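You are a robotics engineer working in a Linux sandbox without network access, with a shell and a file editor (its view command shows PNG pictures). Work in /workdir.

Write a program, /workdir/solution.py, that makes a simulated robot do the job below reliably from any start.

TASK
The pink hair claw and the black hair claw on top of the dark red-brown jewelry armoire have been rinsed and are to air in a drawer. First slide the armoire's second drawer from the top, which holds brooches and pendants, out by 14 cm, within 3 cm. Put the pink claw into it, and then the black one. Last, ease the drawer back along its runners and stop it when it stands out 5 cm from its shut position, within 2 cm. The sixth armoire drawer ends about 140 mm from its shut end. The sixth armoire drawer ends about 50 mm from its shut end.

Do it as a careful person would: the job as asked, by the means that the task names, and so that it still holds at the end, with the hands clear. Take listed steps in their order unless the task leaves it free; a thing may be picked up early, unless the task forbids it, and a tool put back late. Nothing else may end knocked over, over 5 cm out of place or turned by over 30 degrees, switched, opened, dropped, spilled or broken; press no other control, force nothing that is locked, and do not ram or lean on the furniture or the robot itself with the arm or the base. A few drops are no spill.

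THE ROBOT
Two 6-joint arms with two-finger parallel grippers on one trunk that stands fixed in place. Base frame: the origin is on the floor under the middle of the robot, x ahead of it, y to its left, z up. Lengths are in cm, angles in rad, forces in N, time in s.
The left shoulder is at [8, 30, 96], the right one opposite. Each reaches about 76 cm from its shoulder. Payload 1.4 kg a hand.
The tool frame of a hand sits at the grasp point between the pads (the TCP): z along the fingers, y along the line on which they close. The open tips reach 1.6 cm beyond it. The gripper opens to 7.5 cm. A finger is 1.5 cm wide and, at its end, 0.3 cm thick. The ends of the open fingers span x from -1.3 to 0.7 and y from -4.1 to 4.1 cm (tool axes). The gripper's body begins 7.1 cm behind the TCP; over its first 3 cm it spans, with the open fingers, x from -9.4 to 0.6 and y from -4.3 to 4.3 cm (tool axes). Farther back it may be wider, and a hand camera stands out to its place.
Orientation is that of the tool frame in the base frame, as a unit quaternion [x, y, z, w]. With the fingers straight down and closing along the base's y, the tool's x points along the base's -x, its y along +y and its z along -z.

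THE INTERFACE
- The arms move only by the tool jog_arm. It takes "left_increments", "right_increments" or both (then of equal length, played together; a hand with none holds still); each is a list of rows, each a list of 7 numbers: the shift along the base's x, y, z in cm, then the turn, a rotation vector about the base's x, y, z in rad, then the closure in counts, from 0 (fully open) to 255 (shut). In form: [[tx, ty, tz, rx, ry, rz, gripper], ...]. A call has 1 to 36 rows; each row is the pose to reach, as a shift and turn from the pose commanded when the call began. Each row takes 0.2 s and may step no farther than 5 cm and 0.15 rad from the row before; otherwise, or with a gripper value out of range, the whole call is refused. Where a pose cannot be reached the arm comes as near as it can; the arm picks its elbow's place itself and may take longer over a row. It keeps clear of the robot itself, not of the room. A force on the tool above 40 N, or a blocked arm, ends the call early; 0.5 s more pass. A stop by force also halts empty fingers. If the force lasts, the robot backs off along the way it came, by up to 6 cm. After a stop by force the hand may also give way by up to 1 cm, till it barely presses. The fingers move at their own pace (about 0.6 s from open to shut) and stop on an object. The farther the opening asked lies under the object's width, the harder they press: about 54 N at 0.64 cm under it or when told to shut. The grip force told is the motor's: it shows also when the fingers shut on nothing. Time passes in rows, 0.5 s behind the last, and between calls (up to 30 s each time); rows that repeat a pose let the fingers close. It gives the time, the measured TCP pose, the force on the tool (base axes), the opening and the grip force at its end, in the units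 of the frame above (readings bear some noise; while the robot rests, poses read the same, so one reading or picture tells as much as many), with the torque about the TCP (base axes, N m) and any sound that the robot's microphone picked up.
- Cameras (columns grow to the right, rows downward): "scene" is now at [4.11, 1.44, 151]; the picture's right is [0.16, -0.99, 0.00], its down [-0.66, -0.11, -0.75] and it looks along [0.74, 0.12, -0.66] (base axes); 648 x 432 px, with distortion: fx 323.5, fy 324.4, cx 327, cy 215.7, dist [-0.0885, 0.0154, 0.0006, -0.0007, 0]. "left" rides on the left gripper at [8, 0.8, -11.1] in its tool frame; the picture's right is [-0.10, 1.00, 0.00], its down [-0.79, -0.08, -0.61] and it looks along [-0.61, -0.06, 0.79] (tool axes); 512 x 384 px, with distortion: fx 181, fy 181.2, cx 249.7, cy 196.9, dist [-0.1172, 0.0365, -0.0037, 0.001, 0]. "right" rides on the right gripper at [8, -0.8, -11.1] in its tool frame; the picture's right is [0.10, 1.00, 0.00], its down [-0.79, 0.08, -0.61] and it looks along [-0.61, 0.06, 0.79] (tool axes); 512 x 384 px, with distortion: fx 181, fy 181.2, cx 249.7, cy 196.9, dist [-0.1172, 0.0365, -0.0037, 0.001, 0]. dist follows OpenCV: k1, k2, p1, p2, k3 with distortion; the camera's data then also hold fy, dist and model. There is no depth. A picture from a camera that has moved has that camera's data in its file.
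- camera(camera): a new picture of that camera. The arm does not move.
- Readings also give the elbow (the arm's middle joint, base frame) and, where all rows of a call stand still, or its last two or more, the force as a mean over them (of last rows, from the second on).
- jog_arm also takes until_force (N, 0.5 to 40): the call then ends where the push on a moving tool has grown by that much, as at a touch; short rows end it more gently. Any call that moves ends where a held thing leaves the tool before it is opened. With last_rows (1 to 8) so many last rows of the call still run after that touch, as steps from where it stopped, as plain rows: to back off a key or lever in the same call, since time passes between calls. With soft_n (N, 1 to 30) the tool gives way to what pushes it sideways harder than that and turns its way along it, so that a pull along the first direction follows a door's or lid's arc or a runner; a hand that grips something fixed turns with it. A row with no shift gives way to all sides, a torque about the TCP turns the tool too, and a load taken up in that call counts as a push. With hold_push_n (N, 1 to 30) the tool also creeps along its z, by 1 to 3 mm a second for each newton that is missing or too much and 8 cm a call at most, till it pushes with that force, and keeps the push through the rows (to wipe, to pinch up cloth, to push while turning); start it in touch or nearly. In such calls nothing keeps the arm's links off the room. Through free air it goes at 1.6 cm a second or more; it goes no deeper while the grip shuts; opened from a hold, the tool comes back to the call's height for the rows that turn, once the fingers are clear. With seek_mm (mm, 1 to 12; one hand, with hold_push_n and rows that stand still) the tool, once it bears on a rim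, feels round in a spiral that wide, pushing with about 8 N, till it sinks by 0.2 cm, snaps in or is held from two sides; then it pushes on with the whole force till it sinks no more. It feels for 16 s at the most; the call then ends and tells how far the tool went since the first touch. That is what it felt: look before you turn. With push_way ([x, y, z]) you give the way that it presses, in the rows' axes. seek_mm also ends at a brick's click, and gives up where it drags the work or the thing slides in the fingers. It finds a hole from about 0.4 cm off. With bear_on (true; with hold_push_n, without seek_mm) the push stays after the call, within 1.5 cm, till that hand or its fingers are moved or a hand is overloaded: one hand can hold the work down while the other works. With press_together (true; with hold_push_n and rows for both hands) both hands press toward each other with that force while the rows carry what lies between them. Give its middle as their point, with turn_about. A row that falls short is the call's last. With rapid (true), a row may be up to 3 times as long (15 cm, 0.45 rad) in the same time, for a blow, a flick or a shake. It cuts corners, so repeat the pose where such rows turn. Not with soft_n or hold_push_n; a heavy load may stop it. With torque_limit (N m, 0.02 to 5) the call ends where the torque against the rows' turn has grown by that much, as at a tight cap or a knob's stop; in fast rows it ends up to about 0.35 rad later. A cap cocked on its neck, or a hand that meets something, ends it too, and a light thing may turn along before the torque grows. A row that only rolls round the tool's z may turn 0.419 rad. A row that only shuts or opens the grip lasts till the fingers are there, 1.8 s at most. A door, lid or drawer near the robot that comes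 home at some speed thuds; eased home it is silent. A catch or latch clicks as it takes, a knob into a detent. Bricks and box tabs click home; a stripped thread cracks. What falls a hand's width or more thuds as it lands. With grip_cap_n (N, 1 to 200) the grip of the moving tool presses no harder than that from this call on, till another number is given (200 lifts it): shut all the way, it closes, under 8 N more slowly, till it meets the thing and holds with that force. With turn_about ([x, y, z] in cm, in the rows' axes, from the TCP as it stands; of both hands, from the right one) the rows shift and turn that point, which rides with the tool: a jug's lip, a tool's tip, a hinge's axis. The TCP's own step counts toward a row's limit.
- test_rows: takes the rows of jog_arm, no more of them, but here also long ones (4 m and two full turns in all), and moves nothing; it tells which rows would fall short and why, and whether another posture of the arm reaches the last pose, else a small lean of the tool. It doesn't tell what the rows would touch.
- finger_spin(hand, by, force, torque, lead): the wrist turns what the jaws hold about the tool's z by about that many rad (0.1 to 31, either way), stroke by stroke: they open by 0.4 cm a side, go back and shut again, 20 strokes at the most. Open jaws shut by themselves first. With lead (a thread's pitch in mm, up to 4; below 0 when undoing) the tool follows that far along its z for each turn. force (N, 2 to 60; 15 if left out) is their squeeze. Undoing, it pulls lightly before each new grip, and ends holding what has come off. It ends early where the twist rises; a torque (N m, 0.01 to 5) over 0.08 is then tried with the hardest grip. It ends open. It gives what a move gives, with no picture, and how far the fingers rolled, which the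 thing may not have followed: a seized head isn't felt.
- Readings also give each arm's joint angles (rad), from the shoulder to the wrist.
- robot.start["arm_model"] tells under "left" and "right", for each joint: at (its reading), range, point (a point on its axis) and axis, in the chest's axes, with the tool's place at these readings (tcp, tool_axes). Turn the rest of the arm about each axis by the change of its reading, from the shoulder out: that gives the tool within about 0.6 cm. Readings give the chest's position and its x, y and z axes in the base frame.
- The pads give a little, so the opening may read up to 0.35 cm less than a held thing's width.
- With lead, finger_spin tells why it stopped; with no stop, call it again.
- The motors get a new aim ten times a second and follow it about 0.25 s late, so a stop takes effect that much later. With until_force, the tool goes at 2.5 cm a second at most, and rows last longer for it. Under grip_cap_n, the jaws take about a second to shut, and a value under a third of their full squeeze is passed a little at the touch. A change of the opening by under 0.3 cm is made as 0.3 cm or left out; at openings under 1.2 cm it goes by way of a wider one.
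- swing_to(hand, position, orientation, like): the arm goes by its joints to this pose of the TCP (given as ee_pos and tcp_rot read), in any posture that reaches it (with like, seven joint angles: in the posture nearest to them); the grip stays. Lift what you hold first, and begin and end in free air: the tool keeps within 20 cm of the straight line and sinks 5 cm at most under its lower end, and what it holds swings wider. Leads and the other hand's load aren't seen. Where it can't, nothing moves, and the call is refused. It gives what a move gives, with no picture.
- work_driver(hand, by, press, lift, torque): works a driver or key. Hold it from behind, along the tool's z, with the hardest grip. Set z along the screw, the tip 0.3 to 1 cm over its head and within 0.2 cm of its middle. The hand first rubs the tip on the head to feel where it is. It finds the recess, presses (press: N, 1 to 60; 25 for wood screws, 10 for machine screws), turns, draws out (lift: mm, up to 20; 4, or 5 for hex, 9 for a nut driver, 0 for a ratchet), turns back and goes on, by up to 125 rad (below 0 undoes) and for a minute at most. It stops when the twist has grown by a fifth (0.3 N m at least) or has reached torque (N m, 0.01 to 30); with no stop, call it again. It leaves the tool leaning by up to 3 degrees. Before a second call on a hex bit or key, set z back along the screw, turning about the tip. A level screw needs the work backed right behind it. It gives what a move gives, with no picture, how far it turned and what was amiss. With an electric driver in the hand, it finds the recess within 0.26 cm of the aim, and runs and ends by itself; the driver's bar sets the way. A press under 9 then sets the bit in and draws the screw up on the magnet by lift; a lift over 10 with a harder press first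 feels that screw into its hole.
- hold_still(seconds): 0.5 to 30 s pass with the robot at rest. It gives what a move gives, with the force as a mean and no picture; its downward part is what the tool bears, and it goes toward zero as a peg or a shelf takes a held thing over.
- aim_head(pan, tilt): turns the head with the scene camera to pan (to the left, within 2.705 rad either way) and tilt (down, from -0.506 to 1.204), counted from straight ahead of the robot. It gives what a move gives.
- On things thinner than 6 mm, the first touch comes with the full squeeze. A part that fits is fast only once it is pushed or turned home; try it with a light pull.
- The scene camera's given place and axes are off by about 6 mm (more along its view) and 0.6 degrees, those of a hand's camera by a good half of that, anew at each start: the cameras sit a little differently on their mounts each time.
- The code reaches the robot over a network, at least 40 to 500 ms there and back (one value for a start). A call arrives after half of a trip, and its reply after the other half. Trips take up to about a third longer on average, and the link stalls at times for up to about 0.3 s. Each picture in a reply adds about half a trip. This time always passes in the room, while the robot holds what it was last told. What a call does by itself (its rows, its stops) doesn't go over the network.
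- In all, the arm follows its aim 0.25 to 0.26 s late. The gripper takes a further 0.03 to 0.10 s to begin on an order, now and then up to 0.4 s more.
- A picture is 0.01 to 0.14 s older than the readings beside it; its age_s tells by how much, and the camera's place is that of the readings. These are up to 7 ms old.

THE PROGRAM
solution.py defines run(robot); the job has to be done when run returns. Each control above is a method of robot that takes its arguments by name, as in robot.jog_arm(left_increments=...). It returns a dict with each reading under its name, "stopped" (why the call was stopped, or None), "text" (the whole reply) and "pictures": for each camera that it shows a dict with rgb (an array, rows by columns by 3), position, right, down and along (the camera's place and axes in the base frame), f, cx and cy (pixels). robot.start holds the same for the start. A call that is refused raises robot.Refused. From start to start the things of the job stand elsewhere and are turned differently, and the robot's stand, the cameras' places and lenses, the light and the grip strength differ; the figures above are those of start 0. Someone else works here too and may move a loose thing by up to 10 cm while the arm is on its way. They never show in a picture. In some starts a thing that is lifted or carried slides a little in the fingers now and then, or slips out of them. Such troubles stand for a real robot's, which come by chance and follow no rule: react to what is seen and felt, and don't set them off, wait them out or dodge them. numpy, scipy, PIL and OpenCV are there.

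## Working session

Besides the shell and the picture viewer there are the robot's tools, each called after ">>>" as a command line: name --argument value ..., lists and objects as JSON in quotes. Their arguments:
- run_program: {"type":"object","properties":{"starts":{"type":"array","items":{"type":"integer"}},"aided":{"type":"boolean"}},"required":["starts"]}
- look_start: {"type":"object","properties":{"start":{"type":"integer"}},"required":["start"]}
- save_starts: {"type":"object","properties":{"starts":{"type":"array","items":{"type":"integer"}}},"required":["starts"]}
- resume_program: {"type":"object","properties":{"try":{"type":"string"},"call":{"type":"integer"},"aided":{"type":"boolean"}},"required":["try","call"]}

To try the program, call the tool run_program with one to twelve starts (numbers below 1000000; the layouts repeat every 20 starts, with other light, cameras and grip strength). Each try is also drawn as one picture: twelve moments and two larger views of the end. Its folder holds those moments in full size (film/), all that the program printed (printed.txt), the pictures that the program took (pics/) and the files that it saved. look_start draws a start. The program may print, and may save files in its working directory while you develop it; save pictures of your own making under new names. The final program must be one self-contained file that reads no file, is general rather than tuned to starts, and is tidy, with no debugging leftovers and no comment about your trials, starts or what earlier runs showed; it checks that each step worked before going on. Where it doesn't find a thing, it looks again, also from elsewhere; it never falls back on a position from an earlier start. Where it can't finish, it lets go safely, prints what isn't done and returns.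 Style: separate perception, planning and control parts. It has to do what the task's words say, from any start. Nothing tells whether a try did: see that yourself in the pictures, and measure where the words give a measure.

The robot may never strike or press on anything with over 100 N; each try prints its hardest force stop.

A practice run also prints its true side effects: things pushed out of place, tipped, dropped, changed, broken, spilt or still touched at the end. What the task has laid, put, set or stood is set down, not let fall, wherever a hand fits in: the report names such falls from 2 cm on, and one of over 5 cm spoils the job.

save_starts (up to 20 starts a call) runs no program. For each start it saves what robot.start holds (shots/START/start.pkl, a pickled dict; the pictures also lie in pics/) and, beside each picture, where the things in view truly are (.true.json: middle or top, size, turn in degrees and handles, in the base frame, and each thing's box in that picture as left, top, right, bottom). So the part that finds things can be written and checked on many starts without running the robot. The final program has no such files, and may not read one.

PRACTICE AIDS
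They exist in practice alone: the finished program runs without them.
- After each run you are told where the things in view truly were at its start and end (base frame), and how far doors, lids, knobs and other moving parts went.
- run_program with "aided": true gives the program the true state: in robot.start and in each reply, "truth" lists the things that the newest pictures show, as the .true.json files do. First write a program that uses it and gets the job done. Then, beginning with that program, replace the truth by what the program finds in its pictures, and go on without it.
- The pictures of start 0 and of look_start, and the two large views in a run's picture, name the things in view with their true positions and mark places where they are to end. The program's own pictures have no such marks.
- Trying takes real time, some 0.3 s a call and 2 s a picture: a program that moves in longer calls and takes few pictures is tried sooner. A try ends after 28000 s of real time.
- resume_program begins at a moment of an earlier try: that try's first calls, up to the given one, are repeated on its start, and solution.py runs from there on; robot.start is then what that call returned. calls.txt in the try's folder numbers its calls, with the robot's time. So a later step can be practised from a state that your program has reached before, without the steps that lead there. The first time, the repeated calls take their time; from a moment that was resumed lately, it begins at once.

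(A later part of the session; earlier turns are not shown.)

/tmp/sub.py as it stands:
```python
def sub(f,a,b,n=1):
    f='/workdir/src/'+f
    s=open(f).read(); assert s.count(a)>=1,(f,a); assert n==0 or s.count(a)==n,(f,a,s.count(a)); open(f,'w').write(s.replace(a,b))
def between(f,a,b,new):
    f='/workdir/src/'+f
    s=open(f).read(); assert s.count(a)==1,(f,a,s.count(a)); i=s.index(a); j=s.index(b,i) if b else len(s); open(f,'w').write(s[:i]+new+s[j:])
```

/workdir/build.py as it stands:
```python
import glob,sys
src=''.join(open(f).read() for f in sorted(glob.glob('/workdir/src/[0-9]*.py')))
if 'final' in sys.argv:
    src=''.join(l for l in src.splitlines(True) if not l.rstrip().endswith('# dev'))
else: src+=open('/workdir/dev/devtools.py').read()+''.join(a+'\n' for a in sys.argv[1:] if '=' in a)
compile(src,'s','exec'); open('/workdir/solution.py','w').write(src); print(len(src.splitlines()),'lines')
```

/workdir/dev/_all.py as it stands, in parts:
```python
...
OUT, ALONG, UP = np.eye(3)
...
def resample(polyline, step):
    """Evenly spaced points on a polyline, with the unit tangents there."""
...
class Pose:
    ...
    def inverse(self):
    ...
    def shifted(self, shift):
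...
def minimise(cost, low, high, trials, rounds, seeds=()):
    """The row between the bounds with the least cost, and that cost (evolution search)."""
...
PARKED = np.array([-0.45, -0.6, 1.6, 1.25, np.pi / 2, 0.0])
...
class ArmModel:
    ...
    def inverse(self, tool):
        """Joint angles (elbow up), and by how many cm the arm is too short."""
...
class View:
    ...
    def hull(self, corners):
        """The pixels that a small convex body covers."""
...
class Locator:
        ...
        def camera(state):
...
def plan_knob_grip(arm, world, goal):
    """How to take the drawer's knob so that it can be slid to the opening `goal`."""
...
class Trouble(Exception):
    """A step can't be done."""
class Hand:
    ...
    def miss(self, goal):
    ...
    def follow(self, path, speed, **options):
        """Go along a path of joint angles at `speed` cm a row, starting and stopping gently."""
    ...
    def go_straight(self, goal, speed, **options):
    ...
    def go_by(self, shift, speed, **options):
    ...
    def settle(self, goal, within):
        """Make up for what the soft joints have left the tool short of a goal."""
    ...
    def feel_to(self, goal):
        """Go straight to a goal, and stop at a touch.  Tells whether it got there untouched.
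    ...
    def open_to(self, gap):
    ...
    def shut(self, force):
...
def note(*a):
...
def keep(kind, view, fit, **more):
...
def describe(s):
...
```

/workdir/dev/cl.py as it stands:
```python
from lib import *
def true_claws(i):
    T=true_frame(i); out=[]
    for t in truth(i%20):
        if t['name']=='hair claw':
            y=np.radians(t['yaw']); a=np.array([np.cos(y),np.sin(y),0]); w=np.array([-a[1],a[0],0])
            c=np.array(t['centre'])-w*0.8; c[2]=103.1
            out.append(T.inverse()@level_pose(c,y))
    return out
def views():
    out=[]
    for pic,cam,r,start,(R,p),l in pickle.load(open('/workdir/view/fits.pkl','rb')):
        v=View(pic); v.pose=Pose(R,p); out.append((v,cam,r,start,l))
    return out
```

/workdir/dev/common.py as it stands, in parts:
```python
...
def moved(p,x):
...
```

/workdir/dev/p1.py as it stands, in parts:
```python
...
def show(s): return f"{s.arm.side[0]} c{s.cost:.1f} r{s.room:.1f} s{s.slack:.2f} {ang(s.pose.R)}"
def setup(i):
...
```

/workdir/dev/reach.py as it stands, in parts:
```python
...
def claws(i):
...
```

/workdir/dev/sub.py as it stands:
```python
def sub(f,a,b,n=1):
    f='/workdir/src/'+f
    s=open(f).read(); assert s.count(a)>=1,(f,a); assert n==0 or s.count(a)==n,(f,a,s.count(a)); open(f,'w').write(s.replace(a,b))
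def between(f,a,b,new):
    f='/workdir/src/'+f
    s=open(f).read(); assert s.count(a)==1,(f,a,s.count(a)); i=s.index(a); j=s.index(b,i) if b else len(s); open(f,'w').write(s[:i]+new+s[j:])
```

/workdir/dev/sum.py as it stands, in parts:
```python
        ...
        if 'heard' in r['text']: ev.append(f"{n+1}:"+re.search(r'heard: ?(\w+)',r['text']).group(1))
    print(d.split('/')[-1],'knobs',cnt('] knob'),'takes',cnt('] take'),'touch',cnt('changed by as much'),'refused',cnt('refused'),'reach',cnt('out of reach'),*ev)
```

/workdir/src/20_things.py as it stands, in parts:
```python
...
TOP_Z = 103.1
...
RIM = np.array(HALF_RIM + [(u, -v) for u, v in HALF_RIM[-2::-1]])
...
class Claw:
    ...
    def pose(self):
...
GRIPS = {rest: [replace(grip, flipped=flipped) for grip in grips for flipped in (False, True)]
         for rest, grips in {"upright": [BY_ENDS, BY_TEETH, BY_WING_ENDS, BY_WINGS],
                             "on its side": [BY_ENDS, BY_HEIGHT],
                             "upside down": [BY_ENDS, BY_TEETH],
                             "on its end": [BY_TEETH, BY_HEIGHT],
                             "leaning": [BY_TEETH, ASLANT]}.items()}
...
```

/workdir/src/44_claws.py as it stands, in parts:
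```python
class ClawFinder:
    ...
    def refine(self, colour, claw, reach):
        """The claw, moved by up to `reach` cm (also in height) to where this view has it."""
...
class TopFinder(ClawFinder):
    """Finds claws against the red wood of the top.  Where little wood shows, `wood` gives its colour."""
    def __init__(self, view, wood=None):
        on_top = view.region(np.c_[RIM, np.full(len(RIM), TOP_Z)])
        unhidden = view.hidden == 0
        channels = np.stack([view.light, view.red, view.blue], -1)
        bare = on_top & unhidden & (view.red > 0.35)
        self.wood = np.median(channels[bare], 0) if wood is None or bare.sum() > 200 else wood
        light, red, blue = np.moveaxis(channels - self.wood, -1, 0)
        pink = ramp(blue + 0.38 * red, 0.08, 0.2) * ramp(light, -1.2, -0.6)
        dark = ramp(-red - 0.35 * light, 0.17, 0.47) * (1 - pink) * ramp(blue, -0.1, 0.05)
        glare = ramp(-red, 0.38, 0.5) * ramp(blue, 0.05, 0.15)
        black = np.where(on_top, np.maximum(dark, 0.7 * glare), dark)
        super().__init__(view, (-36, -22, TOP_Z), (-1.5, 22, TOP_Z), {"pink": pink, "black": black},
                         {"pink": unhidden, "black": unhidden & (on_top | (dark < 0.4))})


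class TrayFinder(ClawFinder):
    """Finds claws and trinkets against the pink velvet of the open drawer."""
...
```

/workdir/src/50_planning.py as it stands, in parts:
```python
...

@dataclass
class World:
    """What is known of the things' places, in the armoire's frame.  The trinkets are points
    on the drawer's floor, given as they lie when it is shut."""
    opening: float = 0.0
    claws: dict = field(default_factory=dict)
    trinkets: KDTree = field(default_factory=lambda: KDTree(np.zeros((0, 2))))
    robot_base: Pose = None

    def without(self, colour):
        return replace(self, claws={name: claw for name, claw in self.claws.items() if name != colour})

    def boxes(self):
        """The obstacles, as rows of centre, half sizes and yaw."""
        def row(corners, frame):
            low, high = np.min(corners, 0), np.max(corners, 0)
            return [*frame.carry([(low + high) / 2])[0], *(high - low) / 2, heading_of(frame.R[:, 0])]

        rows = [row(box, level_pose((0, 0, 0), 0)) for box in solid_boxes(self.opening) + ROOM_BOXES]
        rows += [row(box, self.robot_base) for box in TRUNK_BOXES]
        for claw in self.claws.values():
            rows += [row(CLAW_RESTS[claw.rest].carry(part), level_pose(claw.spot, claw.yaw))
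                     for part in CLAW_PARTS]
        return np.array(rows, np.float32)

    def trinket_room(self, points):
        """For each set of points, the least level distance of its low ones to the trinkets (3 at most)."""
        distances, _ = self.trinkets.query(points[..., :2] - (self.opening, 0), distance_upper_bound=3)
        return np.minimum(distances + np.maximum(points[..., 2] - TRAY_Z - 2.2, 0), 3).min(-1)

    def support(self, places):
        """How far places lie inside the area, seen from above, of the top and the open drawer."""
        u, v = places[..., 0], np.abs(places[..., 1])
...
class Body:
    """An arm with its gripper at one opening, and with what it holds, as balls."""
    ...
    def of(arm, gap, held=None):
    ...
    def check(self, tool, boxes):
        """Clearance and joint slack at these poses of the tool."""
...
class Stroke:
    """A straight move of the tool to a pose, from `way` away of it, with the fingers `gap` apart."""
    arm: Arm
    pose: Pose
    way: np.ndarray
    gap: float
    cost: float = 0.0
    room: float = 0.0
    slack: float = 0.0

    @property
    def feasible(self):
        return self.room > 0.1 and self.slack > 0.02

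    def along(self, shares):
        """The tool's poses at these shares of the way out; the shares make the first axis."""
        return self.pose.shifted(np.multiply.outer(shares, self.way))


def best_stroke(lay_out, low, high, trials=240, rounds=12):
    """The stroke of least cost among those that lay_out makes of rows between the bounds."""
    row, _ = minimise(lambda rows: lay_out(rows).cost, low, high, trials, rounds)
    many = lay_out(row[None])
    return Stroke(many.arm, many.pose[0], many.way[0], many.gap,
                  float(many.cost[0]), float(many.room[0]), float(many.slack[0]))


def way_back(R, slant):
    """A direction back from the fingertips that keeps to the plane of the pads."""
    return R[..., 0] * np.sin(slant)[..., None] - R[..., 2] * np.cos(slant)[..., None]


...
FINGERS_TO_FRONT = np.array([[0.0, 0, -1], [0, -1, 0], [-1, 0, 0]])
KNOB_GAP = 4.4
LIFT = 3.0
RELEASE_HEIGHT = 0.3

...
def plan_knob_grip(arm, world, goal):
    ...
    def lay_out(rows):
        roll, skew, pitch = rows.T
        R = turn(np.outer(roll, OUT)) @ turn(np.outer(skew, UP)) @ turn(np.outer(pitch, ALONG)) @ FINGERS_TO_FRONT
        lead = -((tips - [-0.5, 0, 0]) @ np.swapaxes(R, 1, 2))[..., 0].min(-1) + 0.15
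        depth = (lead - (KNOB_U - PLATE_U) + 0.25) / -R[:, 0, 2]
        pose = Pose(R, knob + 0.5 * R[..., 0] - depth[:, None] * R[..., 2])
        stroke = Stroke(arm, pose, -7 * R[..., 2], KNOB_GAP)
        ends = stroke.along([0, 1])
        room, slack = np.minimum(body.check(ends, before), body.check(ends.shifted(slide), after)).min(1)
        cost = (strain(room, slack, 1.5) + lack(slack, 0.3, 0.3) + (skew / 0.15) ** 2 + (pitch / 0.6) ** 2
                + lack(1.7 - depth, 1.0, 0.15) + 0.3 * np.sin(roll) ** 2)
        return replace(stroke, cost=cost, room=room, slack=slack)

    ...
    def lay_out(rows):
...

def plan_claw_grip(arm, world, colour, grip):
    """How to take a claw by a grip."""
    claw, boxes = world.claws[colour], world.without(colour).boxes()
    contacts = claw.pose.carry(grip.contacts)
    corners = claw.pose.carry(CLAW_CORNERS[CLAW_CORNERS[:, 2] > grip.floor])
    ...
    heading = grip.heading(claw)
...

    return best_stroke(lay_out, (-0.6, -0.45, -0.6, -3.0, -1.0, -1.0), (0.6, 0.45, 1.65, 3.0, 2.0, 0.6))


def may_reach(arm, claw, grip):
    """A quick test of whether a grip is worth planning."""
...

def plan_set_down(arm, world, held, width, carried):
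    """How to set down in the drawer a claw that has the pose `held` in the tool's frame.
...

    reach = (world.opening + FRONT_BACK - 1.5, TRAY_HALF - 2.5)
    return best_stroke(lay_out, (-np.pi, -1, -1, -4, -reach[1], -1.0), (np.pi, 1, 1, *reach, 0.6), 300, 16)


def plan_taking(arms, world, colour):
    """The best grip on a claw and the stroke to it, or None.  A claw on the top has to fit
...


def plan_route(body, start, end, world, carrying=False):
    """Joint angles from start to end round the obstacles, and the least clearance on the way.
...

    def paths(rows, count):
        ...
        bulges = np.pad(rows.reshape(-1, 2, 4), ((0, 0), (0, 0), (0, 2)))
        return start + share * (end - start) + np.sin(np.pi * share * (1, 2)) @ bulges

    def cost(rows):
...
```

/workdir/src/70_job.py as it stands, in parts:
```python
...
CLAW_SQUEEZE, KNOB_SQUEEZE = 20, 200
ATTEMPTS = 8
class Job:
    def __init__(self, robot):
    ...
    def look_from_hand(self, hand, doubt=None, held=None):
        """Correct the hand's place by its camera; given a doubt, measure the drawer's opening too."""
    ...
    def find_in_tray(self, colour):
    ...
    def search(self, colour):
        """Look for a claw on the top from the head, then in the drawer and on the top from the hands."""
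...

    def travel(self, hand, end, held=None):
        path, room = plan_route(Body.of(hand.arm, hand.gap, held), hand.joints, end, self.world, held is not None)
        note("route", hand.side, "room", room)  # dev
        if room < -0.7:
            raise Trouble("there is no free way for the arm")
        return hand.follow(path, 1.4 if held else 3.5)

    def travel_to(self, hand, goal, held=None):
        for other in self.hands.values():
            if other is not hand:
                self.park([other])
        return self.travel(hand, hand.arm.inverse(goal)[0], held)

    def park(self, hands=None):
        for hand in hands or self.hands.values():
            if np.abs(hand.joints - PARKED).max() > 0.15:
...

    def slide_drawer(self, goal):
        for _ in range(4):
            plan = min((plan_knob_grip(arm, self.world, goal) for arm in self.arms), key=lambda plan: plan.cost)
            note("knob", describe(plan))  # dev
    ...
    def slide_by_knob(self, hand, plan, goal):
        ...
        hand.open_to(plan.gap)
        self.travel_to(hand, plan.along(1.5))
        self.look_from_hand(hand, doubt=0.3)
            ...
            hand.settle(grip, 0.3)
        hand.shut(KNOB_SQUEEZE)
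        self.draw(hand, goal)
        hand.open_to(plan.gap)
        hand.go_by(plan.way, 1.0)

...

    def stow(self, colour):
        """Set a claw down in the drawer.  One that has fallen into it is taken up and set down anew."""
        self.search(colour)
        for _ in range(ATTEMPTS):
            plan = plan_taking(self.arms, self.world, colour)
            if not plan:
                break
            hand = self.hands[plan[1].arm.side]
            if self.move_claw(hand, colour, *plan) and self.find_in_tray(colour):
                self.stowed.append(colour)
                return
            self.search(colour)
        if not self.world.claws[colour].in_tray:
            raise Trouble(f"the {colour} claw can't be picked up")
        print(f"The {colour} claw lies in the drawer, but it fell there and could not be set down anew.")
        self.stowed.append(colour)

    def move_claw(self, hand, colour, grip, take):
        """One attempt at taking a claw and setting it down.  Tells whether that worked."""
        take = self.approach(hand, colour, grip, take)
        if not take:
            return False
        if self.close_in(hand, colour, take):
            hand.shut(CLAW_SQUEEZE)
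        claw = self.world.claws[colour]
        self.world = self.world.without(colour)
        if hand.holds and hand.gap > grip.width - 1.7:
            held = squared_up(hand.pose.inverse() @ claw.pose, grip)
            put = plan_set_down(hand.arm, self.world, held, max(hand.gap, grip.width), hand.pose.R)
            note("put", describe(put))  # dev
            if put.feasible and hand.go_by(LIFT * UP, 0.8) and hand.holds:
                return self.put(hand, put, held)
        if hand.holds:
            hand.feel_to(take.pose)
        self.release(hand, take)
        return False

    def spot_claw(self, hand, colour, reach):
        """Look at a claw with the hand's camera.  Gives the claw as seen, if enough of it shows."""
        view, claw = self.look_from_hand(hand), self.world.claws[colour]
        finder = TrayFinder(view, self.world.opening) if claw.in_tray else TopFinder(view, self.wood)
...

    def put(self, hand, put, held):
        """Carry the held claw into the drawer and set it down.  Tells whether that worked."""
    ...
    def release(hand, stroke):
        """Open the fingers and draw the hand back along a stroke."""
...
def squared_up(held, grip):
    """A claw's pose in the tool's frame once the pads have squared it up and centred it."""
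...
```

```bash
cd /workdir/dev && python3 - <<'E'
from sub import *
# perception: low views
sub('44_claws.py','''        black = np.where(on_top, np.maximum(dark, 0.7 * glare), dark)
        super().__init__(view, (-36, -22, TOP_Z), (-1.5, 22, TOP_Z), {"pink": pink, "black": black},
                         {"pink": unhidden, "black": unhidden & (on_top | (dark < 0.4))})
''','''        black = np.where(on_top, np.maximum(dark, 0.7 * glare), 0.8 * dark)
        telling = on_top | (dark < 0.4)
        if view.pose.p[2] < TOP_Z + 15:  # from low down, claws stand against what lies behind the top
            rim = resample(np.c_[RIM, np.full(len(RIM), TOP_Z)], 1.0)[0]
            telling |= view.hull(np.vstack([rim, rim + 5 * UP]))
        super().__init__(view, (-36, -22, TOP_Z), (-1.5, 22, TOP_Z), {"pink": pink, "black": black},
                         {"pink": unhidden, "black": unhidden & telling})
''')
# planning
P='50_planning.py'
sub('20_things.py','''@dataclass
class Grip:''','''@dataclass(eq=False)
class Grip:''')
sub(P,'''    """A straight move of the tool to a pose, from `way` away of it, with the fingers `gap` apart."""''',
'''    """A straight move of the tool to a pose, from `way` away of it, with the fingers `gap` apart.
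    `row` holds the figures that it was laid out from."""''')
sub(P,'''    slack: float = 0.0

''','''    slack: float = 0.0
    row: np.ndarray = None

''')
between(P,'def best_stroke(','def way_back','''def best_stroke(lay_out, low, high, trials=240, rounds=12, like=None):
    """The stroke of least cost among those that lay_out makes of rows between the bounds.
    The search takes in the surroundings of an earlier stroke, if one is given."""
    seeds = []
    if like:
        scatter = np.random.default_rng(0).normal(0, 0.03, (trials // 4, len(low)))
        seeds = [like.row, np.clip(like.row + scatter * np.subtract(high, low), low, high)]
    row, _ = minimise(lambda rows: lay_out(rows).cost, low, high, trials, rounds, seeds)
    many = lay_out(row[None])
    return Stroke(many.arm, many.pose[0], many.way[0], many.gap,
                  float(many.cost[0]), float(many.room[0]), float(many.slack[0]), row)


''')
sub(P,'''        stroke = Stroke(arm, pose, -7 * R[..., 2], KNOB_GAP)
        ends = stroke.along([0, 1])
        room, slack = np.minimum(body.check(ends, before), body.check(ends.shifted(slide), after)).min(1)
''','''        stroke = Stroke(arm, pose, -9 * R[..., 2], KNOB_GAP)
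        coming, going = stroke.along([0, 0.5, 1]), stroke.along([0, 0.4, KNOB_RETREAT]).shifted(slide)
        room, slack = np.minimum(body.check(coming, before), body.check(going, after)).min(1)
        slack = np.minimum(slack, arm.inverse(pose.shifted(slide / 2))[1])
''')
sub(P,'''KNOB_GAP = 4.4
''','''KNOB_GAP = 4.4
KNOB_RETREAT = 0.75
''')
sub(P,'def plan_claw_grip(arm, world, colour, grip):','def plan_claw_grip(arm, world, colour, grip, like=None):')
sub(P,'(0.6, 0.45, 1.65, 3.0, 2.0, 0.6))','(0.6, 0.45, 1.65, 3.0, 2.0, 0.6), like=like)')
sub(P,'def plan_set_down(arm, world, held, width, carried):','def plan_set_down(arm, world, held, width, carried, like=None):')
sub(P,'(np.pi, 1, 1, *reach, 0.6), 300, 16)','(np.pi, 1, 1, *reach, 0.6), 300, 16, like)')
between(P,'def plan_taking(','def plan_route','''@dataclass
class Transfer:
    """How to move a claw: the grip on it, the stroke to take it and the stroke to set it down."""
    colour: str
    grip: Grip
    take: Stroke
    put: Stroke


def plan_transfer(arms, world, colour, failed=()):
    """The best way to set a claw down in the drawer, or None.  Those that have failed count less."""
    claw = world.claws[colour]
    options = []
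    for arm in arms:
        for grip in GRIPS[claw.rest]:
            too_fine = grip.floor > 0 and claw.in_tray and claw.match < 0.85
            if not too_fine and may_reach(arm, claw, grip):
                take = plan_claw_grip(arm, world, colour, grip)
                failures = sum(plan.grip is grip and plan.take.arm.side == arm.side for plan in failed)
                options.append((take.cost + 4 * failures, grip, take))
    best, least = None, np.inf
    for cost, grip, take in sorted(options, key=lambda option: option[0]):
        if take.feasible and cost + 1.5 < least:
            held = take.pose.inverse() @ claw.pose
            put = plan_set_down(take.arm, world.without(colour), held, grip.width, take.pose.R)
            if put.feasible and cost + put.cost < least:
                best, least = Transfer(colour, grip, take, put), cost + put.cost
                note("  option", grip.axis, grip.flipped, grip.width, describe(take), describe(put))  # dev
    return best


''')
sub(P,'''        return start + share * (end - start) + np.sin(np.pi * share * (1, 2)) @ bulges
''','''        q = start + share * (end - start) + np.sin(np.pi * share * (1, 2)) @ bulges
        return np.clip(q, *(body.arm.model.limits + (0.02, -0.02)).T)
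''')
J='70_job.py'
between(J,'    def travel(self','    def travel_to','''    def travel(self, hand, end, held=None):
        """Move an arm to the joint angles `end`.  The move ends early if what it holds slips out."""
        for _ in range(3):
            body = Body.of(hand.arm, hand.gap, held)
            path, room = plan_route(body, hand.joints, end, self.world, held is not None)
            note("route", hand.side, "room", room, body.room(path[[0, -1]], self.world.boxes()))  # dev
            if room < -0.7:
                break
            if hand.follow(path, 1.4 if held else 3.5) or (held and not hand.holds):
                return
            if np.abs(hand.joints - end).max() < 0.08:
                return
        raise Trouble("there is no free way for the arm")

''')
sub(J,'        return self.travel(hand, hand.arm.inverse(goal)[0], held)','        self.travel(hand, hand.arm.inverse(goal)[0], held)')
between(J,'        self.travel_to(hand, plan.along(1.5))','        hand.shut(KNOB','''        self.travel_to(hand, plan.along(1.0))
        self.look_from_hand(hand, doubt=0.3)
        hand.go_straight(plan.along(0.5), 1.5)
        self.look_from_hand(hand, doubt=0.3)
        plan.pose = plan.pose.shifted((self.world.opening - planned_at) * OUT)
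        for share in (0.3, 0.0):
            if hand.feel_to(plan.along(share)):
                hand.settle(plan.along(share), 0.3)
''')
sub(J,'hand.go_by(plan.way, 1.0)','hand.go_by(KNOB_RETREAT * plan.way, 1.0)')
between(J,'    def stow(self','    def put(self','''    def stow(self, colour):
        """Set a claw down in the drawer.  One that has fallen into it is taken up and set down anew."""
        self.search(colour)
        failed = []
        for _ in range(ATTEMPTS):
            plan = plan_transfer(self.arms, self.world, colour, failed)
            if not plan:
                break
            spot = self.world.claws[colour].spot
            if self.move_claw(self.hands[plan.take.arm.side], plan, sure=bool(failed)) and self.find_in_tray(colour):
                self.stowed.append(colour)
                return
            self.search(colour)
            failed = [*failed, plan] if np.linalg.norm(self.world.claws[colour].spot - spot) < 1.5 else []
        if not self.world.claws[colour].in_tray:
            raise Trouble(f"the {colour} claw can't be picked up")
        print(f"The {colour} claw lies in the drawer, but it fell there and could not be set down anew.")
        self.stowed.append(colour)

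    def move_claw(self, hand, plan, sure):
        """One attempt at taking a claw and setting it down.  Tells whether that worked."""
        if not self.approach(hand, plan, sure):
            return False
        if self.close_in(hand, plan):
            hand.shut(CLAW_SQUEEZE)
        claw = self.world.claws.pop(plan.colour)
        if hand.holds and hand.gap > plan.grip.width - 1.7:
            held = squared_up(hand.pose.inverse() @ claw.pose, plan.grip)
            put = plan_set_down(hand.arm, self.world, held, max(hand.gap, plan.grip.width), hand.pose.R, plan.put)
            note("put", describe(put))  # dev
            if put.feasible and hand.go_by(LIFT * UP, 0.8) and hand.holds:
                return self.put(hand, put, held)
        if hand.holds:
            hand.feel_to(plan.take.pose)
        self.release(hand, plan.take)
        return False

    def spot_claw(self, hand, colour, reach):
        """Correct a claw's place by the hand's camera.  Tells False if the view says that it has gone."""
        view, claw = self.look_from_hand(hand), self.world.claws[colour]
        finder = TrayFinder(view, self.world.opening) if claw.in_tray else TopFinder(view, self.wood)
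        seen = finder.refine(colour, claw, reach)
        note("refined", seen.spot - claw.spot, np.degrees(seen.yaw - claw.yaw), seen.match, seen.shown)  # dev
        keep("claw", view, None, claw=seen, colour=colour)  # dev
        if seen.shown < 0.45:
            return True
        if seen.match < 0.3 or np.linalg.norm(seen.spot - claw.spot) > 1.8 or abs(seen.yaw - claw.yaw) > 0.45:
            return False
        self.world.claws[colour] = seen
        return True

    def approach(self, hand, plan, sure):
        """Bring the hand over a claw, and plan the stroke to it anew from what the hand sees.
        Tells False if it proves to be out of reach or, unless its place is sure, to have gone."""
        height = self.world.claws[plan.colour].spot[2]
        hand.open_to(plan.take.gap)
        self.travel_to(hand, plan.take.along(1.0).shifted(2 * UP))
        if not self.spot_claw(hand, plan.colour, 3.0) and not sure:
            return False
        claw = self.world.claws[plan.colour]
        self.world.claws[plan.colour] = replace(claw, spot=np.r_[claw.spot[:2], height])
        plan.take = plan_claw_grip(hand.arm, self.world, plan.colour, plan.grip, plan.take)
        note("take", describe(plan.take))  # dev
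        if plan.take.feasible:
            self.travel_to(hand, plan.take.along(1.0))
        return plan.take.feasible

    def close_in(self, hand, plan):
        """Bring the open fingers round a claw; the stroke follows what is seen.  Tells whether they got there."""
        take = plan.take
        tool_on_claw = self.world.claws[plan.colour].pose.inverse() @ take.pose
        for share in (0.45, 0.0):
            self.spot_claw(hand, plan.colour, 1.0)
            take.pose = self.world.claws[plan.colour].pose @ tool_on_claw
            if hand.feel_to(take.along(share)):
                hand.settle(take.along(share), 0.3)
            if hand.miss(take.along(share)) > 1.0:
                return False
        self.look_from_hand(hand)  # dev
        return True

''')
E
export OMP_NUM_THREADS=1 OPENBLAS_NUM_THREADS=1; python3 t15.py "[('018_start21',(51,76,30))]"; cat p1.py
```

```text
018_start21 51 black eye [ 14.2   9.6 106.9] claw [ -6.   12.2 103. ] match 0.38 1.0 wood [ 4.38  0.59 -0.27] [ 4.76  0.45 -0.25]
018_start21 76 black eye [ 15.2  11.9 106.5] claw [ -5.4  12.1 103.1] match 0.25 1.0 wood [ 4.38  0.59 -0.27] [ 4.69  0.45 -0.25]
018_start21 30 pink eye [  9.5  -6.1 106.2] claw [ -9.9  -3.  103.1] match 0.61 1.0 wood [ 4.38  0.59 -0.27] [ 4.72  0.48 -0.24]
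from cl import *
np.set_printoptions(suppress=True,linewidth=200,legacy='1.25')
def ang(R):
    z=R[:,2]; return f"p{np.degrees(np.arccos(-z[2])):.0f} az{np.degrees(np.arctan2(z[1],z[0])):.0f} y{np.degrees(np.arcsin(R[2,1])):.0f}"
def show(s): return f"{s.arm.side[0]} c{s.cost:.1f} r{s.room:.1f} s{s.slack:.2f} {ang(s.pose.R)}"
def setup(i):
    s=load(i); T=true_frame(i).shifted(true_frame(i).R[:,0]*.5)
    arms=[Arm(h,ArmModel(h,s),T.inverse(),np.zeros(6)) for h in SIDES]
    W=World(0.,{c:Claw(C.p-[.5,0,0],np.arctan2(C.R[1,0],C.R[0,0])) for c,C in zip(('pink','black'),true_claws(i))})
    W.robot_base=T.inverse()
    g=lattice(np.linspace(-1,1,9),np.linspace(-1,1,9),[0]); g=g[np.linalg.norm(g,axis=1)<=1]
    W.trinkets=KDTree(np.vstack([np.array([u,v])+r*g[:,:2] for u,v,r in[(-10.4,-9.5,1.8),(-10.4,-.3,1.3),(-10.4,8.75,1.8),(-19,-9.5,1.3),(-19,-.3,1.8),(-19,8.75,1.3)]]))
    return arms,W
def mount(i,h):
    s=load(i); return read_tool(s,h).inverse()@View(s['pictures'][h]).read_pose
GN={6.0:'L',3.1:'W',2.6:'wL',2.7:'wW',4.3:'H'}
if __name__=='__main__':
  for i in eval(sys.argv[1]):
    arms,W=setup(i); W.opening=15.4

    for col in('pink','black'):
        t=time.time(); T=plan_taking(arms,W,col)
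        if T is None: print(i,col,'NONE'); continue
        g,take=T; held=take.pose.inverse()@W.claws[col].pose; W=W.without(col); a=take.arm
        put=plan_set_down(a,W,held,g.width,take.pose.R); C=put.pose@held; m=C.carry([CLAW_MIDDLE])[0]
        q,r2=plan_route(Body.of(a,g.width,held),a.inverse(take.pose.shifted(LIFT*UP))[0],a.inverse(put.along(1.))[0],W,True); P=a.forward(q)[0].p
        print('  ',col[0],GN[g.width],show(take),'->',show(put)[2:],m[:2].round(0),'out',(m+put.way)[0].round(),'tilt',round(np.degrees(np.arccos(min(1,C.R[2,2])))),'trk',W.trinket_room(C.carry(CLAW_SKIN)).round(1),'route',round(r2,1),'sup',W.support(P).min().round(1),round(time.time()-t))
        W.claws[col]=Claw(np.r_[m[:2],TRAY_Z],np.arctan2(C.R[1,0],C.R[0,0]))
```

```bash
cd /workdir/dev && python3 - <<'E'
from sub import *
sub('70_job.py','seen.match < 0.3 or','seen.match < 0.12 or')
s=open('p1.py').read(); s=s[:s.index("if __name__")]+'''if __name__=='__main__':
  for i in eval(sys.argv[1]):
    arms,W=setup(i); o=[]
    for a,b in((0.,15.4),(15.4,5.)):
        W.opening=a; k=min((plan_knob_grip(arm,W,b) for arm in arms),key=lambda p:p.cost); o.append(show(k))
        body=Body.of(k.arm,KNOB_GAP); q,r=plan_route(body,PARKED,k.arm.inverse(k.along(1.))[0],W); o.append(f'route{r:.1f}/{body.room(PARKED,W.boxes()):.1f} |')
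    print(i,*o)
'''
open('p1.py','w').write(s)
E
export OMP_NUM_THREADS=1 OPENBLAS_NUM_THREADS=1; (python3 p1.py "range(0,10)" > /tmp/a.txt & python3 p1.py "range(10,20)" > /tmp/b.txt; wait); cat /tmp/a.txt /tmp/b.txt
```

```text
0 l c1.4 r1.2 s0.12 p73 az176 y-14 route6.0/6.0 | l c1.5 r1.2 s0.15 p71 az170 y-26 route5.9/6.0 |
1 l c0.6 r1.2 s0.27 p81 az-179 y7 route4.3/6.0 | r c0.4 r1.2 s0.29 p90 az-180 y6 route1.4/6.0 |
2 l c0.6 r1.2 s0.24 p80 az177 y-16 route6.0/6.0 | l c0.7 r1.2 s0.22 p81 az175 y-27 route5.8/6.0 |
3 l c0.6 r1.2 s0.27 p80 az-179 y3 route6.0/6.0 | l c0.6 r1.2 s0.27 p80 az-179 y3 route2.1/6.0 |
4 l c0.5 r1.2 s0.21 p87 az180 y-6 route6.0/6.0 | l c0.5 r1.2 s0.29 p84 az-180 y1 route4.8/6.0 |
5 l c0.6 r1.2 s0.27 p80 az-179 y3 route6.0/6.0 | l c0.6 r1.2 s0.27 p80 az-179 y3 route2.1/6.0 |
6 l c0.5 r1.2 s0.27 p82 az-180 y1 route6.0/6.0 | l c0.5 r1.2 s0.27 p81 az-180 y1 route5.1/6.0 |
7 l c1.2 r1.2 s0.18 p80 az-168 y49 route3.7/6.0 | l c2.4 r1.2 s0.41 p54 az-175 y7 route1.2/6.0 |
8 l c0.8 r1.2 s0.18 p80 az-179 y8 route6.0/6.0 | l c1.0 r1.2 s0.13 p80 az-174 y30 route1.2/6.0 |
9 l c0.5 r1.2 s0.27 p82 az-180 y1 route6.0/6.0 | l c0.5 r1.2 s0.27 p81 az-180 y1 route5.1/6.0 |
10 l c1.8 r1.2 s0.14 p80 az-162 y60 route4.2/6.0 | l c2.4 r1.2 s0.32 p54 az-175 y7 route1.2/6.0 |
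11 l c0.6 r1.2 s0.27 p80 az-179 y3 route6.0/6.0 | l c0.6 r1.2 s0.27 p80 az-179 y3 route2.1/6.0 |
12 l c0.6 r1.2 s0.27 p80 az-180 y1 route6.0/6.0 | l c0.6 r1.2 s0.27 p79 az-180 y1 route3.5/6.0 |
13 l c0.6 r1.2 s0.27 p80 az-179 y3 route6.0/6.0 | l c0.6 r1.2 s0.27 p80 az-179 y3 route2.1/6.0 |
14 l c0.8 r1.2 s0.18 p80 az-179 y8 route6.0/6.0 | l c1.0 r1.2 s0.13 p80 az-174 y30 route1.2/6.0 |
15 l c0.5 r1.2 s0.21 p87 az180 y-6 route6.0/6.0 | l c0.5 r1.2 s0.29 p84 az-180 y1 route4.8/6.0 |
16 l c0.8 r1.2 s0.23 p80 az-174 y33 route3.5/6.0 | l c2.4 r1.2 s0.54 p54 az-175 y6 route1.2/6.0 |
17 l c0.5 r1.2 s0.27 p82 az180 y-1 route6.0/6.0 | l c0.5 r1.2 s0.27 p81 az180 y-1 route6.0/6.0 |
18 l c1.8 r1.2 s0.14 p80 az-162 y60 route4.0/6.0 | l c2.4 r1.2 s0.32 p54 az-175 y7 route1.2/6.0 |
19 l c0.6 r1.2 s0.24 p80 az177 y-16 route6.0/6.0 | l c0.7 r1.2 s0.22 p81 az175 y-27 route5.8/6.0 |
```

```bash
cd /workdir/dev && python3 - <<'E'
from sub import *
sub('70_job.py','''    def slide_drawer(self, goal):
''','''    def slide_drawer(self, goal):
        self.world.claws = {colour: claw for colour, claw in self.world.claws.items() if not claw.in_tray}
''')
s=open('sum.py').read()
s=s.replace("    print(d.split","""    first=tr(L['start']); moved=set()
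    for n,(name,kw,r) in enumerate(C):
        for c in tr(r):
            if abs(c[2]-105.2)<.05 and len(first)==2 and min(np.linalg.norm(c-f) for f in first)>1.5 and tuple(c.round(0)) not in moved: moved.add(tuple(c.round(0))); ev.append(f'{n+1}:MOVED{c[:2].round(0)}')
    print(d.split""")
open('sum.py','w').write(s)
E
python3 sum.py 01[68] | grep -o -e '^[0-9a-z_]* ' -e '[0-9]*:MOVED.*' | tr '\n' ' '; cd ..; python3 build.py
```

```text
016_start2  016_start4  92:MOVED[-17.  -2.] 156:MOVED[-17.  -3.] 016_start9  018_start20  018_start21  018_start23  018_start24  018_start25  018_start26  1784 lines
```

>>> run_program --starts '[41,27,28,31,32,34]' --aided true

```text
start 41: the program ran to its end; ended at 245 s after 88 calls; force stops 0; side effects: none; picture: runs/019_start41/film.png
truly, at the start (base frame, cm): sixth armoire drawer middle [76.4, 18.5, 86.4], slid to 0.0 (shut 0.0, open 20.0); hair claw middle [71.6, 21.4, 105.2], turned 89.0 degrees; hair claw middle [68.6, 5.7, 105.2], turned 94.0 degrees; face wash tube middle [39.8, 52.7, 81.7], turned -60.0 degrees; round hairbrush middle [34.8, 58.1, 79.2], turned -90.0 degrees; green bubble bath bottle flip top middle [47.3, 58.1, 83.0], turned to -0.0 degrees (shut 0.0, open 150.0); bubble bath bottle middle [47.4, 58.2, 77.5], turned -48.0 degrees; scrunchie middle [22.6, 51.5, 73.6]; shower caddy middle [39.1, 60.2, 80.7], turned -48.0 degrees; witch hazel bottle middle [30.0, 62.8, 77.5], turned -60.0 degrees; deodorant stick cap middle [74.2, -42.9, 82.1], turned -98.0 degrees; pink hair claw jaw middle [73.3, 21.4, 104.4], turned to -0.0 degrees (shut 0.0, open 45.0); hair roller middle [38.9, 43.7, 52.7], turned -90.0 degrees; top armoire drawer middle [77.5, 18.6, 93.9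], slid to 0.0 (shut 0.0, open 20.0); deodorant stick middle [74.2, -42.9, 74.7], turned -98.0 degrees; relief valve lever middle [58.2, 64.2, 98.5], turned to -0.0 degrees (shut 0.0, open 50.0)
truly, at the end (base frame, cm): sixth armoire drawer middle [71.4, 18.2, 86.4], slid to 5.1 (shut 0.0, open 20.0); hair claw middle [71.0, 14.3, 86.2], turned 95.0 degrees; hair claw middle [70.1, 22.7, 86.2], turned 90.0 degrees; round hairbrush middle [34.8, 58.1, 79.2], turned -90.0 degrees; face wash tube middle [39.8, 52.7, 81.7], turned -60.0 degrees; witch hazel bottle cap middle [30.0, 62.8, 82.2], turned -60.0 degrees; scrunchie middle [22.6, 51.5, 73.6]; green bubble bath bottle flip top middle [47.3, 58.1, 83.0], turned to -0.0 degrees (shut 0.0, open 150.0)
truly, parts that move: sixth armoire drawer slides from 0 (shut) to 200 (open) mm: 0 at the start, 0 to 154.7 on the way, 51 at the end; green bubble bath bottle flip top turns from 0 (shut) to 150 (open) degrees: -0 at the start, -0 to -0 on the way, -0 at the end; pink hair claw jaw turns from 0 (shut) to 45 (open) degrees: -0 at the start, -0 to -0 on the way, -0 at the end; top armoire drawer slides from 0 (shut) to 200 (open) mm: 0 at the start, 0 to 0 on the way, 0 at the end; relief valve lever turns from 0 (shut) to 50 (open) degrees: -0 at the start, -0 to -0 on the way, -0 at the end; blue lotion bottle pump slides from 0 (shut) to 12 (open) mm: -0 at the start, -0 to -0 on the way, -0 at the end; fifth armoire drawer slides from 0 (shut) to 200 (open) mm: 0 at the start, 0 to 0 on the way, 0 at the end; black hair claw jaw turns from 0 (shut) to 45 (open) degrees: -0 at the start, -0 to -0 on the way, -0 at the end
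calls 88 wall 392

start 27: the program ran to its end; ended at 238 s after 91 calls; force stops 0; side effects: none; picture: runs/019_start27/film.png
truly, at the start (base frame, cm): sixth armoire drawer middle [66.4, 23.5, 86.4], slid to 0.0 (shut 0.0, open 20.0); hair claw middle [60.4, 40.8, 105.2], turned 174.0 degrees; hair claw middle [59.0, 4.1, 105.2], turned 36.0 degrees; deodorant stick cap middle [64.2, -37.9, 82.1], turned -98.0 degrees; face wash tube middle [29.8, 57.7, 81.7], turned -60.0 degrees; deodorant stick middle [64.2, -37.9, 74.7], turned -98.0 degrees; body mist bottle cap middle [64.0, -45.8, 79.9], turned -90.0 degrees; body mist bottle middle [64.0, -45.8, 73.0], turned -90.0 degrees; scrunchie middle [68.3, -36.2, 104.1]; antacid bottle cap middle [65.0, -51.4, 82.1], turned -100.0 degrees; green bubble bath bottle flip top middle [37.3, 63.1, 83.0], turned to -0.0 degrees (shut 0.0, open 150.0); glass dish middle [68.0, -28.3, 68.7], turned -90.0 degrees; scrunchie middle [12.6, 56.5, 73.6]; bubble bath bottle middle [37.4, 63.2, 77.5], turned -48.0 degrees; pink hair claw jaw middle [60.6, 42.4, 104.4], turned to -0.0 degrees (shut 0.0, open 45.0); antacid bottle middle [65.0, -51.4, 74.4], turned -100.0 degrees
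truly, at the end (base frame, cm): sixth armoire drawer middle [61.3, 23.2, 86.4], slid to 5.16 (shut 0.0, open 20.0); hair claw middle [60.9, 17.3, 86.2], turned 174.0 degrees; hair claw middle [58.8, 27.7, 86.2], turned 82.0 degrees; face wash tube middle [29.8, 57.7, 81.7], turned -60.0 degrees; blue lotion bottle pump middle [32.4, 68.7, 86.8], slid to -0.0 (shut 0.0, open 1.2); round hairbrush middle [24.8, 63.1, 79.2], turned -90.0 degrees; green bubble bath bottle flip top middle [37.3, 63.1, 83.0], turned to -0.0 degrees (shut 0.0, open 150.0)
truly, parts that move: sixth armoire drawer slides from 0 (shut) to 200 (open) mm: 0 at the start, 0 to 156.5 on the way, 51.6 at the end; green bubble bath bottle flip top turns from 0 (shut) to 150 (open) degrees: -0 at the start, -0 to -0 on the way, -0 at the end; pink hair claw jaw turns from 0 (shut) to 45 (open) degrees: -0 at the start, -0 to -0 on the way, -0 at the end; relief valve lever turns from 0 (shut) to 50 (open) degrees: -0 at the start, -0 to -0 on the way, -0 at the end; blue lotion bottle pump slides from 0 (shut) to 12 (open) mm: -0 at the start, -0 to -0 on the way, -0 at the end; top armoire drawer slides from 0 (shut) to 200 (open) mm: 0 at the start, 0 to 0 on the way, 0 at the end; fifth armoire drawer slides from 0 (shut) to 200 (open) mm: 0 at the start, 0 to 0 on the way, 0 at the end; black hair claw jaw turns from 0 (shut) to 45 (open) degrees: -0 at the start, -0 to 0.1 on the way, -0 at the end
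calls 91 wall 401

start 28: the program ran to its end; ended at 225 s after 87 calls; force stops 0; side effects: none; picture: runs/019_start28/film.png
truly, at the start (base frame, cm): sixth armoire drawer middle [60.1, -19.7, 86.4], slid to 0.0 (shut 0.0, open 20.0); hair claw middle [61.3, -9.7, 105.2], turned -33.0 degrees; hair claw middle [44.7, -31.2, 105.2], turned -168.0 degrees; scrunchie middle [45.4, 41.7, 73.6]; face wash tube middle [58.3, 30.3, 81.7], turned -105.0 degrees; round hairbrush middle [58.6, 37.7, 79.2], turned -135.0 degrees; black hair claw jaw middle [44.3, -29.5, 104.4], turned to -0.0 degrees (shut 0.0, open 45.0); shower caddy middle [63.1, 36.1, 80.7], turned -93.0 degrees; green bubble bath bottle flip top middle [67.5, 28.9, 83.0], turned to -0.0 degrees (shut 0.0, open 150.0); glass dish middle [24.5, -57.5, 68.7], turned -135.0 degrees; blue lotion bottle pump middle [67.9, 36.3, 86.8], slid to -0.0 (shut 0.0, open 1.2); bubble bath bottle middle [67.6, 28.8, 77.5], turned -93.0 degrees; lotion bottle middle [67.9, 35.8, 78.3], turned -93.0 degrees; deodorant stick middle [15.1, -61.6, 74.7], turned -143.0 degrees; scrunchie middle [19.1, -63.3, 104.1]; micellar water bottle cap middle [68.5, 43.3, 83.6], turned -105.0 degrees
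truly, at the end (base frame, cm): sixth armoire drawer middle [56.2, -16.3, 86.4], slid to 5.22 (shut 0.0, open 20.0); scrunchie middle [19.1, -63.3, 104.1]; back scrubber middle [28.3, -75.7, 114.5], turned -125.0 degrees; cologne bottle cap middle [61.1, -40.3, 116.6], turned -127.0 degrees; cologne bottle middle [61.1, -40.3, 110.0], turned -127.0 degrees; toothpaste tube middle [22.6, -79.9, 110.2], turned -135.0 degrees; deodorant stick cap middle [15.1, -61.6, 82.1], turned -143.0 degrees; hot line valve middle [64.0, -54.4, 126.4], turned to 90.0 degrees (shut 0.0, open 90.0); woven basket middle [21.9, -83.4, 111.6], turned -135.0 degrees
truly, parts that move: sixth armoire drawer slides from 0 (shut) to 200 (open) mm: 0 at the start, 0 to 153.1 on the way, 52.2 at the end; black hair claw jaw turns from 0 (shut) to 45 (open) degrees: -0 at the start, -0 to -0 on the way, -0 at the end; green bubble bath bottle flip top turns from 0 (shut) to 150 (open) degrees: -0 at the start, -0 to -0 on the way, -0 at the end; blue lotion bottle pump slides from 0 (shut) to 12 (open) mm: -0 at the start, -0 to -0 on the way, -0 at the end; armoire side door turns from 0 (shut) to 95 (open) degrees: 0 at the start, 0 to 0 on the way, 0 at the end; top armoire drawer slides from 0 (shut) to 200 (open) mm: 0 at the start, 0 to 0 on the way, 0 at the end; fifth armoire drawer slides from 0 (shut) to 200 (open) mm: 0 at the start, 0 to 0 on the way, 0 at the end; armoire lid turns from 0 (shut) to 88 (open) degrees: -0 at the start, -0 to -0 on the way, -0 at the end
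calls 87 wall 367

start 31: the program ran to its end; ended at 239 s after 93 calls; force stops 0; side effects: none; picture: runs/019_start31/film.png
truly, at the start (base frame, cm): sixth armoire drawer middle [60.1, -26.8, 86.4], slid to 0.0 (shut 0.0, open 20.0); hair claw middle [61.0, -12.9, 105.2], turned 5.0 degrees; hair claw middle [50.6, -22.1, 105.2], turned -138.0 degrees; scrunchie middle [45.4, 34.6, 73.6]; round hairbrush middle [58.6, 30.7, 79.2], turned -135.0 degrees; witch hazel bottle cap middle [58.6, 37.3, 82.2], turned -105.0 degrees; face wash tube middle [58.3, 23.3, 81.7], turned -105.0 degrees; witch hazel bottle middle [58.6, 37.3, 77.5], turned -105.0 degrees; black hair claw jaw middle [49.4, -20.8, 104.4], turned to -0.0 degrees (shut 0.0, open 45.0); shower caddy middle [63.1, 29.0, 80.7], turned -93.0 degrees; blue lotion bottle pump middle [67.9, 29.2, 86.8], slid to -0.0 (shut 0.0, open 1.2); green bubble bath bottle flip top middle [67.5, 21.8, 83.0], turned to -0.0 degrees (shut 0.0, open 150.0); micellar water bottle cap middle [68.5, 36.2, 83.6], turned -105.0 degrees; lotion bottle middle [67.9, 28.8, 78.3], turned -93.0 degrees; bubble bath bottle middle [67.6, 21.8, 77.5], turned -93.0 degrees; micellar water bottle middle [68.5, 36.2, 78.3], turned -105.0 degrees
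truly, at the end (base frame, cm): sixth armoire drawer middle [56.0, -23.2, 86.4], slid to 5.41 (shut 0.0, open 20.0); hair claw middle [60.9, -13.1, 87.0], turned 41.0 degrees; hair claw middle [52.3, -24.6, 86.7], turned -129.0 degrees; scrunchie middle [19.1, -70.4, 104.1]; cologne bottle cap middle [61.1, -47.3, 116.6], turned -127.0 degrees; cologne bottle middle [61.1, -47.3, 110.0], turned -127.0 degrees; brooch middle [49.7, -27.2, 84.5], turned 91.0 degrees; armoire lid middle [64.3, -30.7, 102.2], turned to -0.0 degrees (shut 0.0, open 88.0); black hair claw jaw middle [50.9, -23.6, 85.9], turned to -0.0 degrees (shut 0.0, open 45.0); back scrubber middle [28.3, -82.7, 114.5], turned -125.0 degrees
truly, parts that move: sixth armoire drawer slides from 0 (shut) to 200 (open) mm: 0 at the start, 0 to 153.8 on the way, 54.1 at the end; black hair claw jaw turns from 0 (shut) to 45 (open) degrees: -0 at the start, -0 to -0 on the way, -0 at the end; blue lotion bottle pump slides from 0 (shut) to 12 (open) mm: -0 at the start, -0 to -0 on the way, -0 at the end; green bubble bath bottle flip top turns from 0 (shut) to 150 (open) degrees: -0 at the start, -0 to -0 on the way, -0 at the end; top armoire drawer slides from 0 (shut) to 200 (open) mm: 0 at the start, 0 to 0 on the way, 0 at the end; fifth armoire drawer slides from 0 (shut) to 200 (open) mm: 0 at the start, 0 to 0 on the way, 0 at the end; pink hair claw jaw turns from 0 (shut) to 45 (open) degrees: -0 at the start, -0 to -0 on the way, -0 at the end; fourth armoire drawer slides from 0 (shut) to 200 (open) mm: 0 at the start, 0 to 0 on the way, 0 at the end
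calls 93 wall 407

start 32: the program ran to its end; ended at 228 s after 91 calls; force stops 0; side effects: none; picture: runs/019_start32/film.png
truly, at the start (base frame, cm): sixth armoire drawer middle [63.6, -23.3, 86.4], slid to 0.0 (shut 0.0, open 20.0); hair claw middle [58.5, -27.7, 105.2], turned -76.0 degrees; hair claw middle [61.0, -11.5, 105.2], turned 176.0 degrees; scrunchie middle [48.9, 38.1, 73.6]; face wash tube middle [61.9, 26.8, 81.7], turned -105.0 degrees; round hairbrush middle [62.1, 34.2, 79.2], turned -135.0 degrees; witch hazel bottle cap middle [62.1, 40.8, 82.2], turned -105.0 degrees; witch hazel bottle middle [62.1, 40.8, 77.5], turned -105.0 degrees; shower caddy middle [66.7, 32.6, 80.7], turned -93.0 degrees; pink hair claw jaw middle [56.9, -28.1, 104.4], turned to -0.0 degrees (shut 0.0, open 45.0); blue lotion bottle pump middle [71.5, 32.7, 86.8], slid to -0.0 (shut 0.0, open 1.2); green bubble bath bottle flip top middle [71.0, 25.3, 83.0], turned to -0.0 degrees (shut 0.0, open 150.0); lotion bottle middle [71.5, 32.3, 78.3], turned -93.0 degrees; bubble bath bottle middle [71.1, 25.3, 77.5], turned -93.0 degrees; micellar water bottle cap middle [72.1, 39.8, 83.6], turned -105.0 degrees; top armoire drawer middle [64.4, -23.9, 93.9], slid to 0.0 (shut 0.0, open 20.0)
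truly, at the end (base frame, cm): sixth armoire drawer middle [59.7, -19.9, 86.4], slid to 5.17 (shut 0.0, open 20.0); hair claw middle [57.0, -23.4, 86.2], turned -132.0 degrees; hair claw middle [61.2, -17.6, 86.2], turned 135.0 degrees; scrunchie middle [22.7, -66.8, 104.1]; scrunchie middle [16.1, -75.9, 103.6]; back scrubber middle [31.8, -79.2, 114.5], turned -125.0 degrees; cologne bottle cap middle [64.6, -43.8, 116.6], turned -127.0 degrees; cologne bottle middle [64.6, -43.8, 110.0], turned -127.0 degrees; deodorant stick cap middle [18.6, -65.1, 82.1], turned -143.0 degrees
truly, parts that move: sixth armoire drawer slides from 0 (shut) to 200 (open) mm: 0 at the start, 0 to 153.2 on the way, 51.7 at the end; pink hair claw jaw turns from 0 (shut) to 45 (open) degrees: -0 at the start, -0 to -0 on the way, -0 at the end; blue lotion bottle pump slides from 0 (shut) to 12 (open) mm: -0 at the start, -0 to -0 on the way, -0 at the end; green bubble bath bottle flip top turns from 0 (shut) to 150 (open) degrees: -0 at the start, -0 to -0 on the way, -0 at the end; top armoire drawer slides from 0 (shut) to 200 (open) mm: 0 at the start, 0 to 0 on the way, 0 at the end; fifth armoire drawer slides from 0 (shut) to 200 (open) mm: 0 at the start, 0 to 0 on the way, 0 at the end; black hair claw jaw turns from 0 (shut) to 45 (open) degrees: -0 at the start, -0 to -0 on the way, -0 at the end; fourth armoire drawer slides from 0 (shut) to 200 (open) mm: 0 at the start, 0 to 0 on the way, 0 at the end
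calls 91 wall 384

start 34: the program ran to its end; ended at 242 s after 101 calls; force stops 0; side effects: none; picture: runs/019_start34/film.png
truly, at the start (base frame, cm): sixth armoire drawer middle [60.1, -19.7, 86.4], slid to 0.0 (shut 0.0, open 20.0); hair claw middle [66.3, -5.4, 105.2], turned 167.0 degrees; hair claw middle [62.1, -21.0, 105.2], turned 58.0 degrees; scrunchie middle [45.4, 41.7, 73.6]; face wash tube middle [58.3, 30.3, 81.7], turned -105.0 degrees; round hairbrush middle [58.6, 37.7, 79.2], turned -135.0 degrees; witch hazel bottle middle [58.6, 44.3, 77.5], turned -105.0 degrees; shower caddy middle [63.1, 36.1, 80.7], turned -93.0 degrees; green bubble bath bottle flip top middle [67.5, 28.9, 83.0], turned to -0.0 degrees (shut 0.0, open 150.0); blue lotion bottle pump middle [67.9, 36.3, 86.8], slid to -0.0 (shut 0.0, open 1.2); glass dish middle [24.5, -57.5, 68.7], turned -135.0 degrees; bubble bath bottle middle [67.6, 28.8, 77.5], turned -93.0 degrees; lotion bottle middle [67.9, 35.8, 78.3], turned -93.0 degrees; deodorant stick middle [15.1, -61.6, 74.7], turned -143.0 degrees; scrunchie middle [19.1, -63.3, 104.1]; micellar water bottle cap middle [68.5, 43.3, 83.6], turned -105.0 degrees
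truly, at the end (base frame, cm): sixth armoire drawer middle [56.4, -16.5, 86.4], slid to 4.93 (shut 0.0, open 20.0); hair claw middle [54.3, -17.0, 86.2], turned 39.0 degrees; scrunchie middle [19.1, -63.3, 104.1]; cologne bottle cap middle [61.1, -40.3, 116.6], turned -127.0 degrees; back scrubber middle [28.3, -75.7, 114.5], turned -125.0 degrees; cologne bottle middle [61.1, -40.3, 110.0], turned -127.0 degrees; toothpaste tube middle [22.6, -79.9, 110.2], turned -135.0 degrees; deodorant stick cap middle [15.1, -61.6, 82.1], turned -143.0 degrees; hot line valve middle [64.0, -54.4, 126.4], turned to 90.0 degrees (shut 0.0, open 90.0); brooch middle [48.3, -21.4, 84.5], turned 91.0 degrees
truly, parts that move: sixth armoire drawer slides from 0 (shut) to 200 (open) mm: 0 at the start, 0 to 155.2 on the way, 49.3 at the end; green bubble bath bottle flip top turns from 0 (shut) to 150 (open) degrees: -0 at the start, -0 to -0 on the way, -0 at the end; blue lotion bottle pump slides from 0 (shut) to 12 (open) mm: -0 at the start, -0 to -0 on the way, -0 at the end; armoire side door turns from 0 (shut) to 95 (open) degrees: 0 at the start, 0 to 0 on the way, 0 at the end; top armoire drawer slides from 0 (shut) to 200 (open) mm: 0 at the start, 0 to 0 on the way, 0 at the end; fifth armoire drawer slides from 0 (shut) to 200 (open) mm: 0 at the start, 0 to 0 on the way, 0 at the end; armoire lid turns from 0 (shut) to 88 (open) degrees: -0 at the start, -0 to -0 on the way, -0 at the end; black hair claw jaw turns from 0 (shut) to 45 (open) degrees: -0 at the start, -0 to -0 on the way, -0 at the end
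calls 101 wall 404
```

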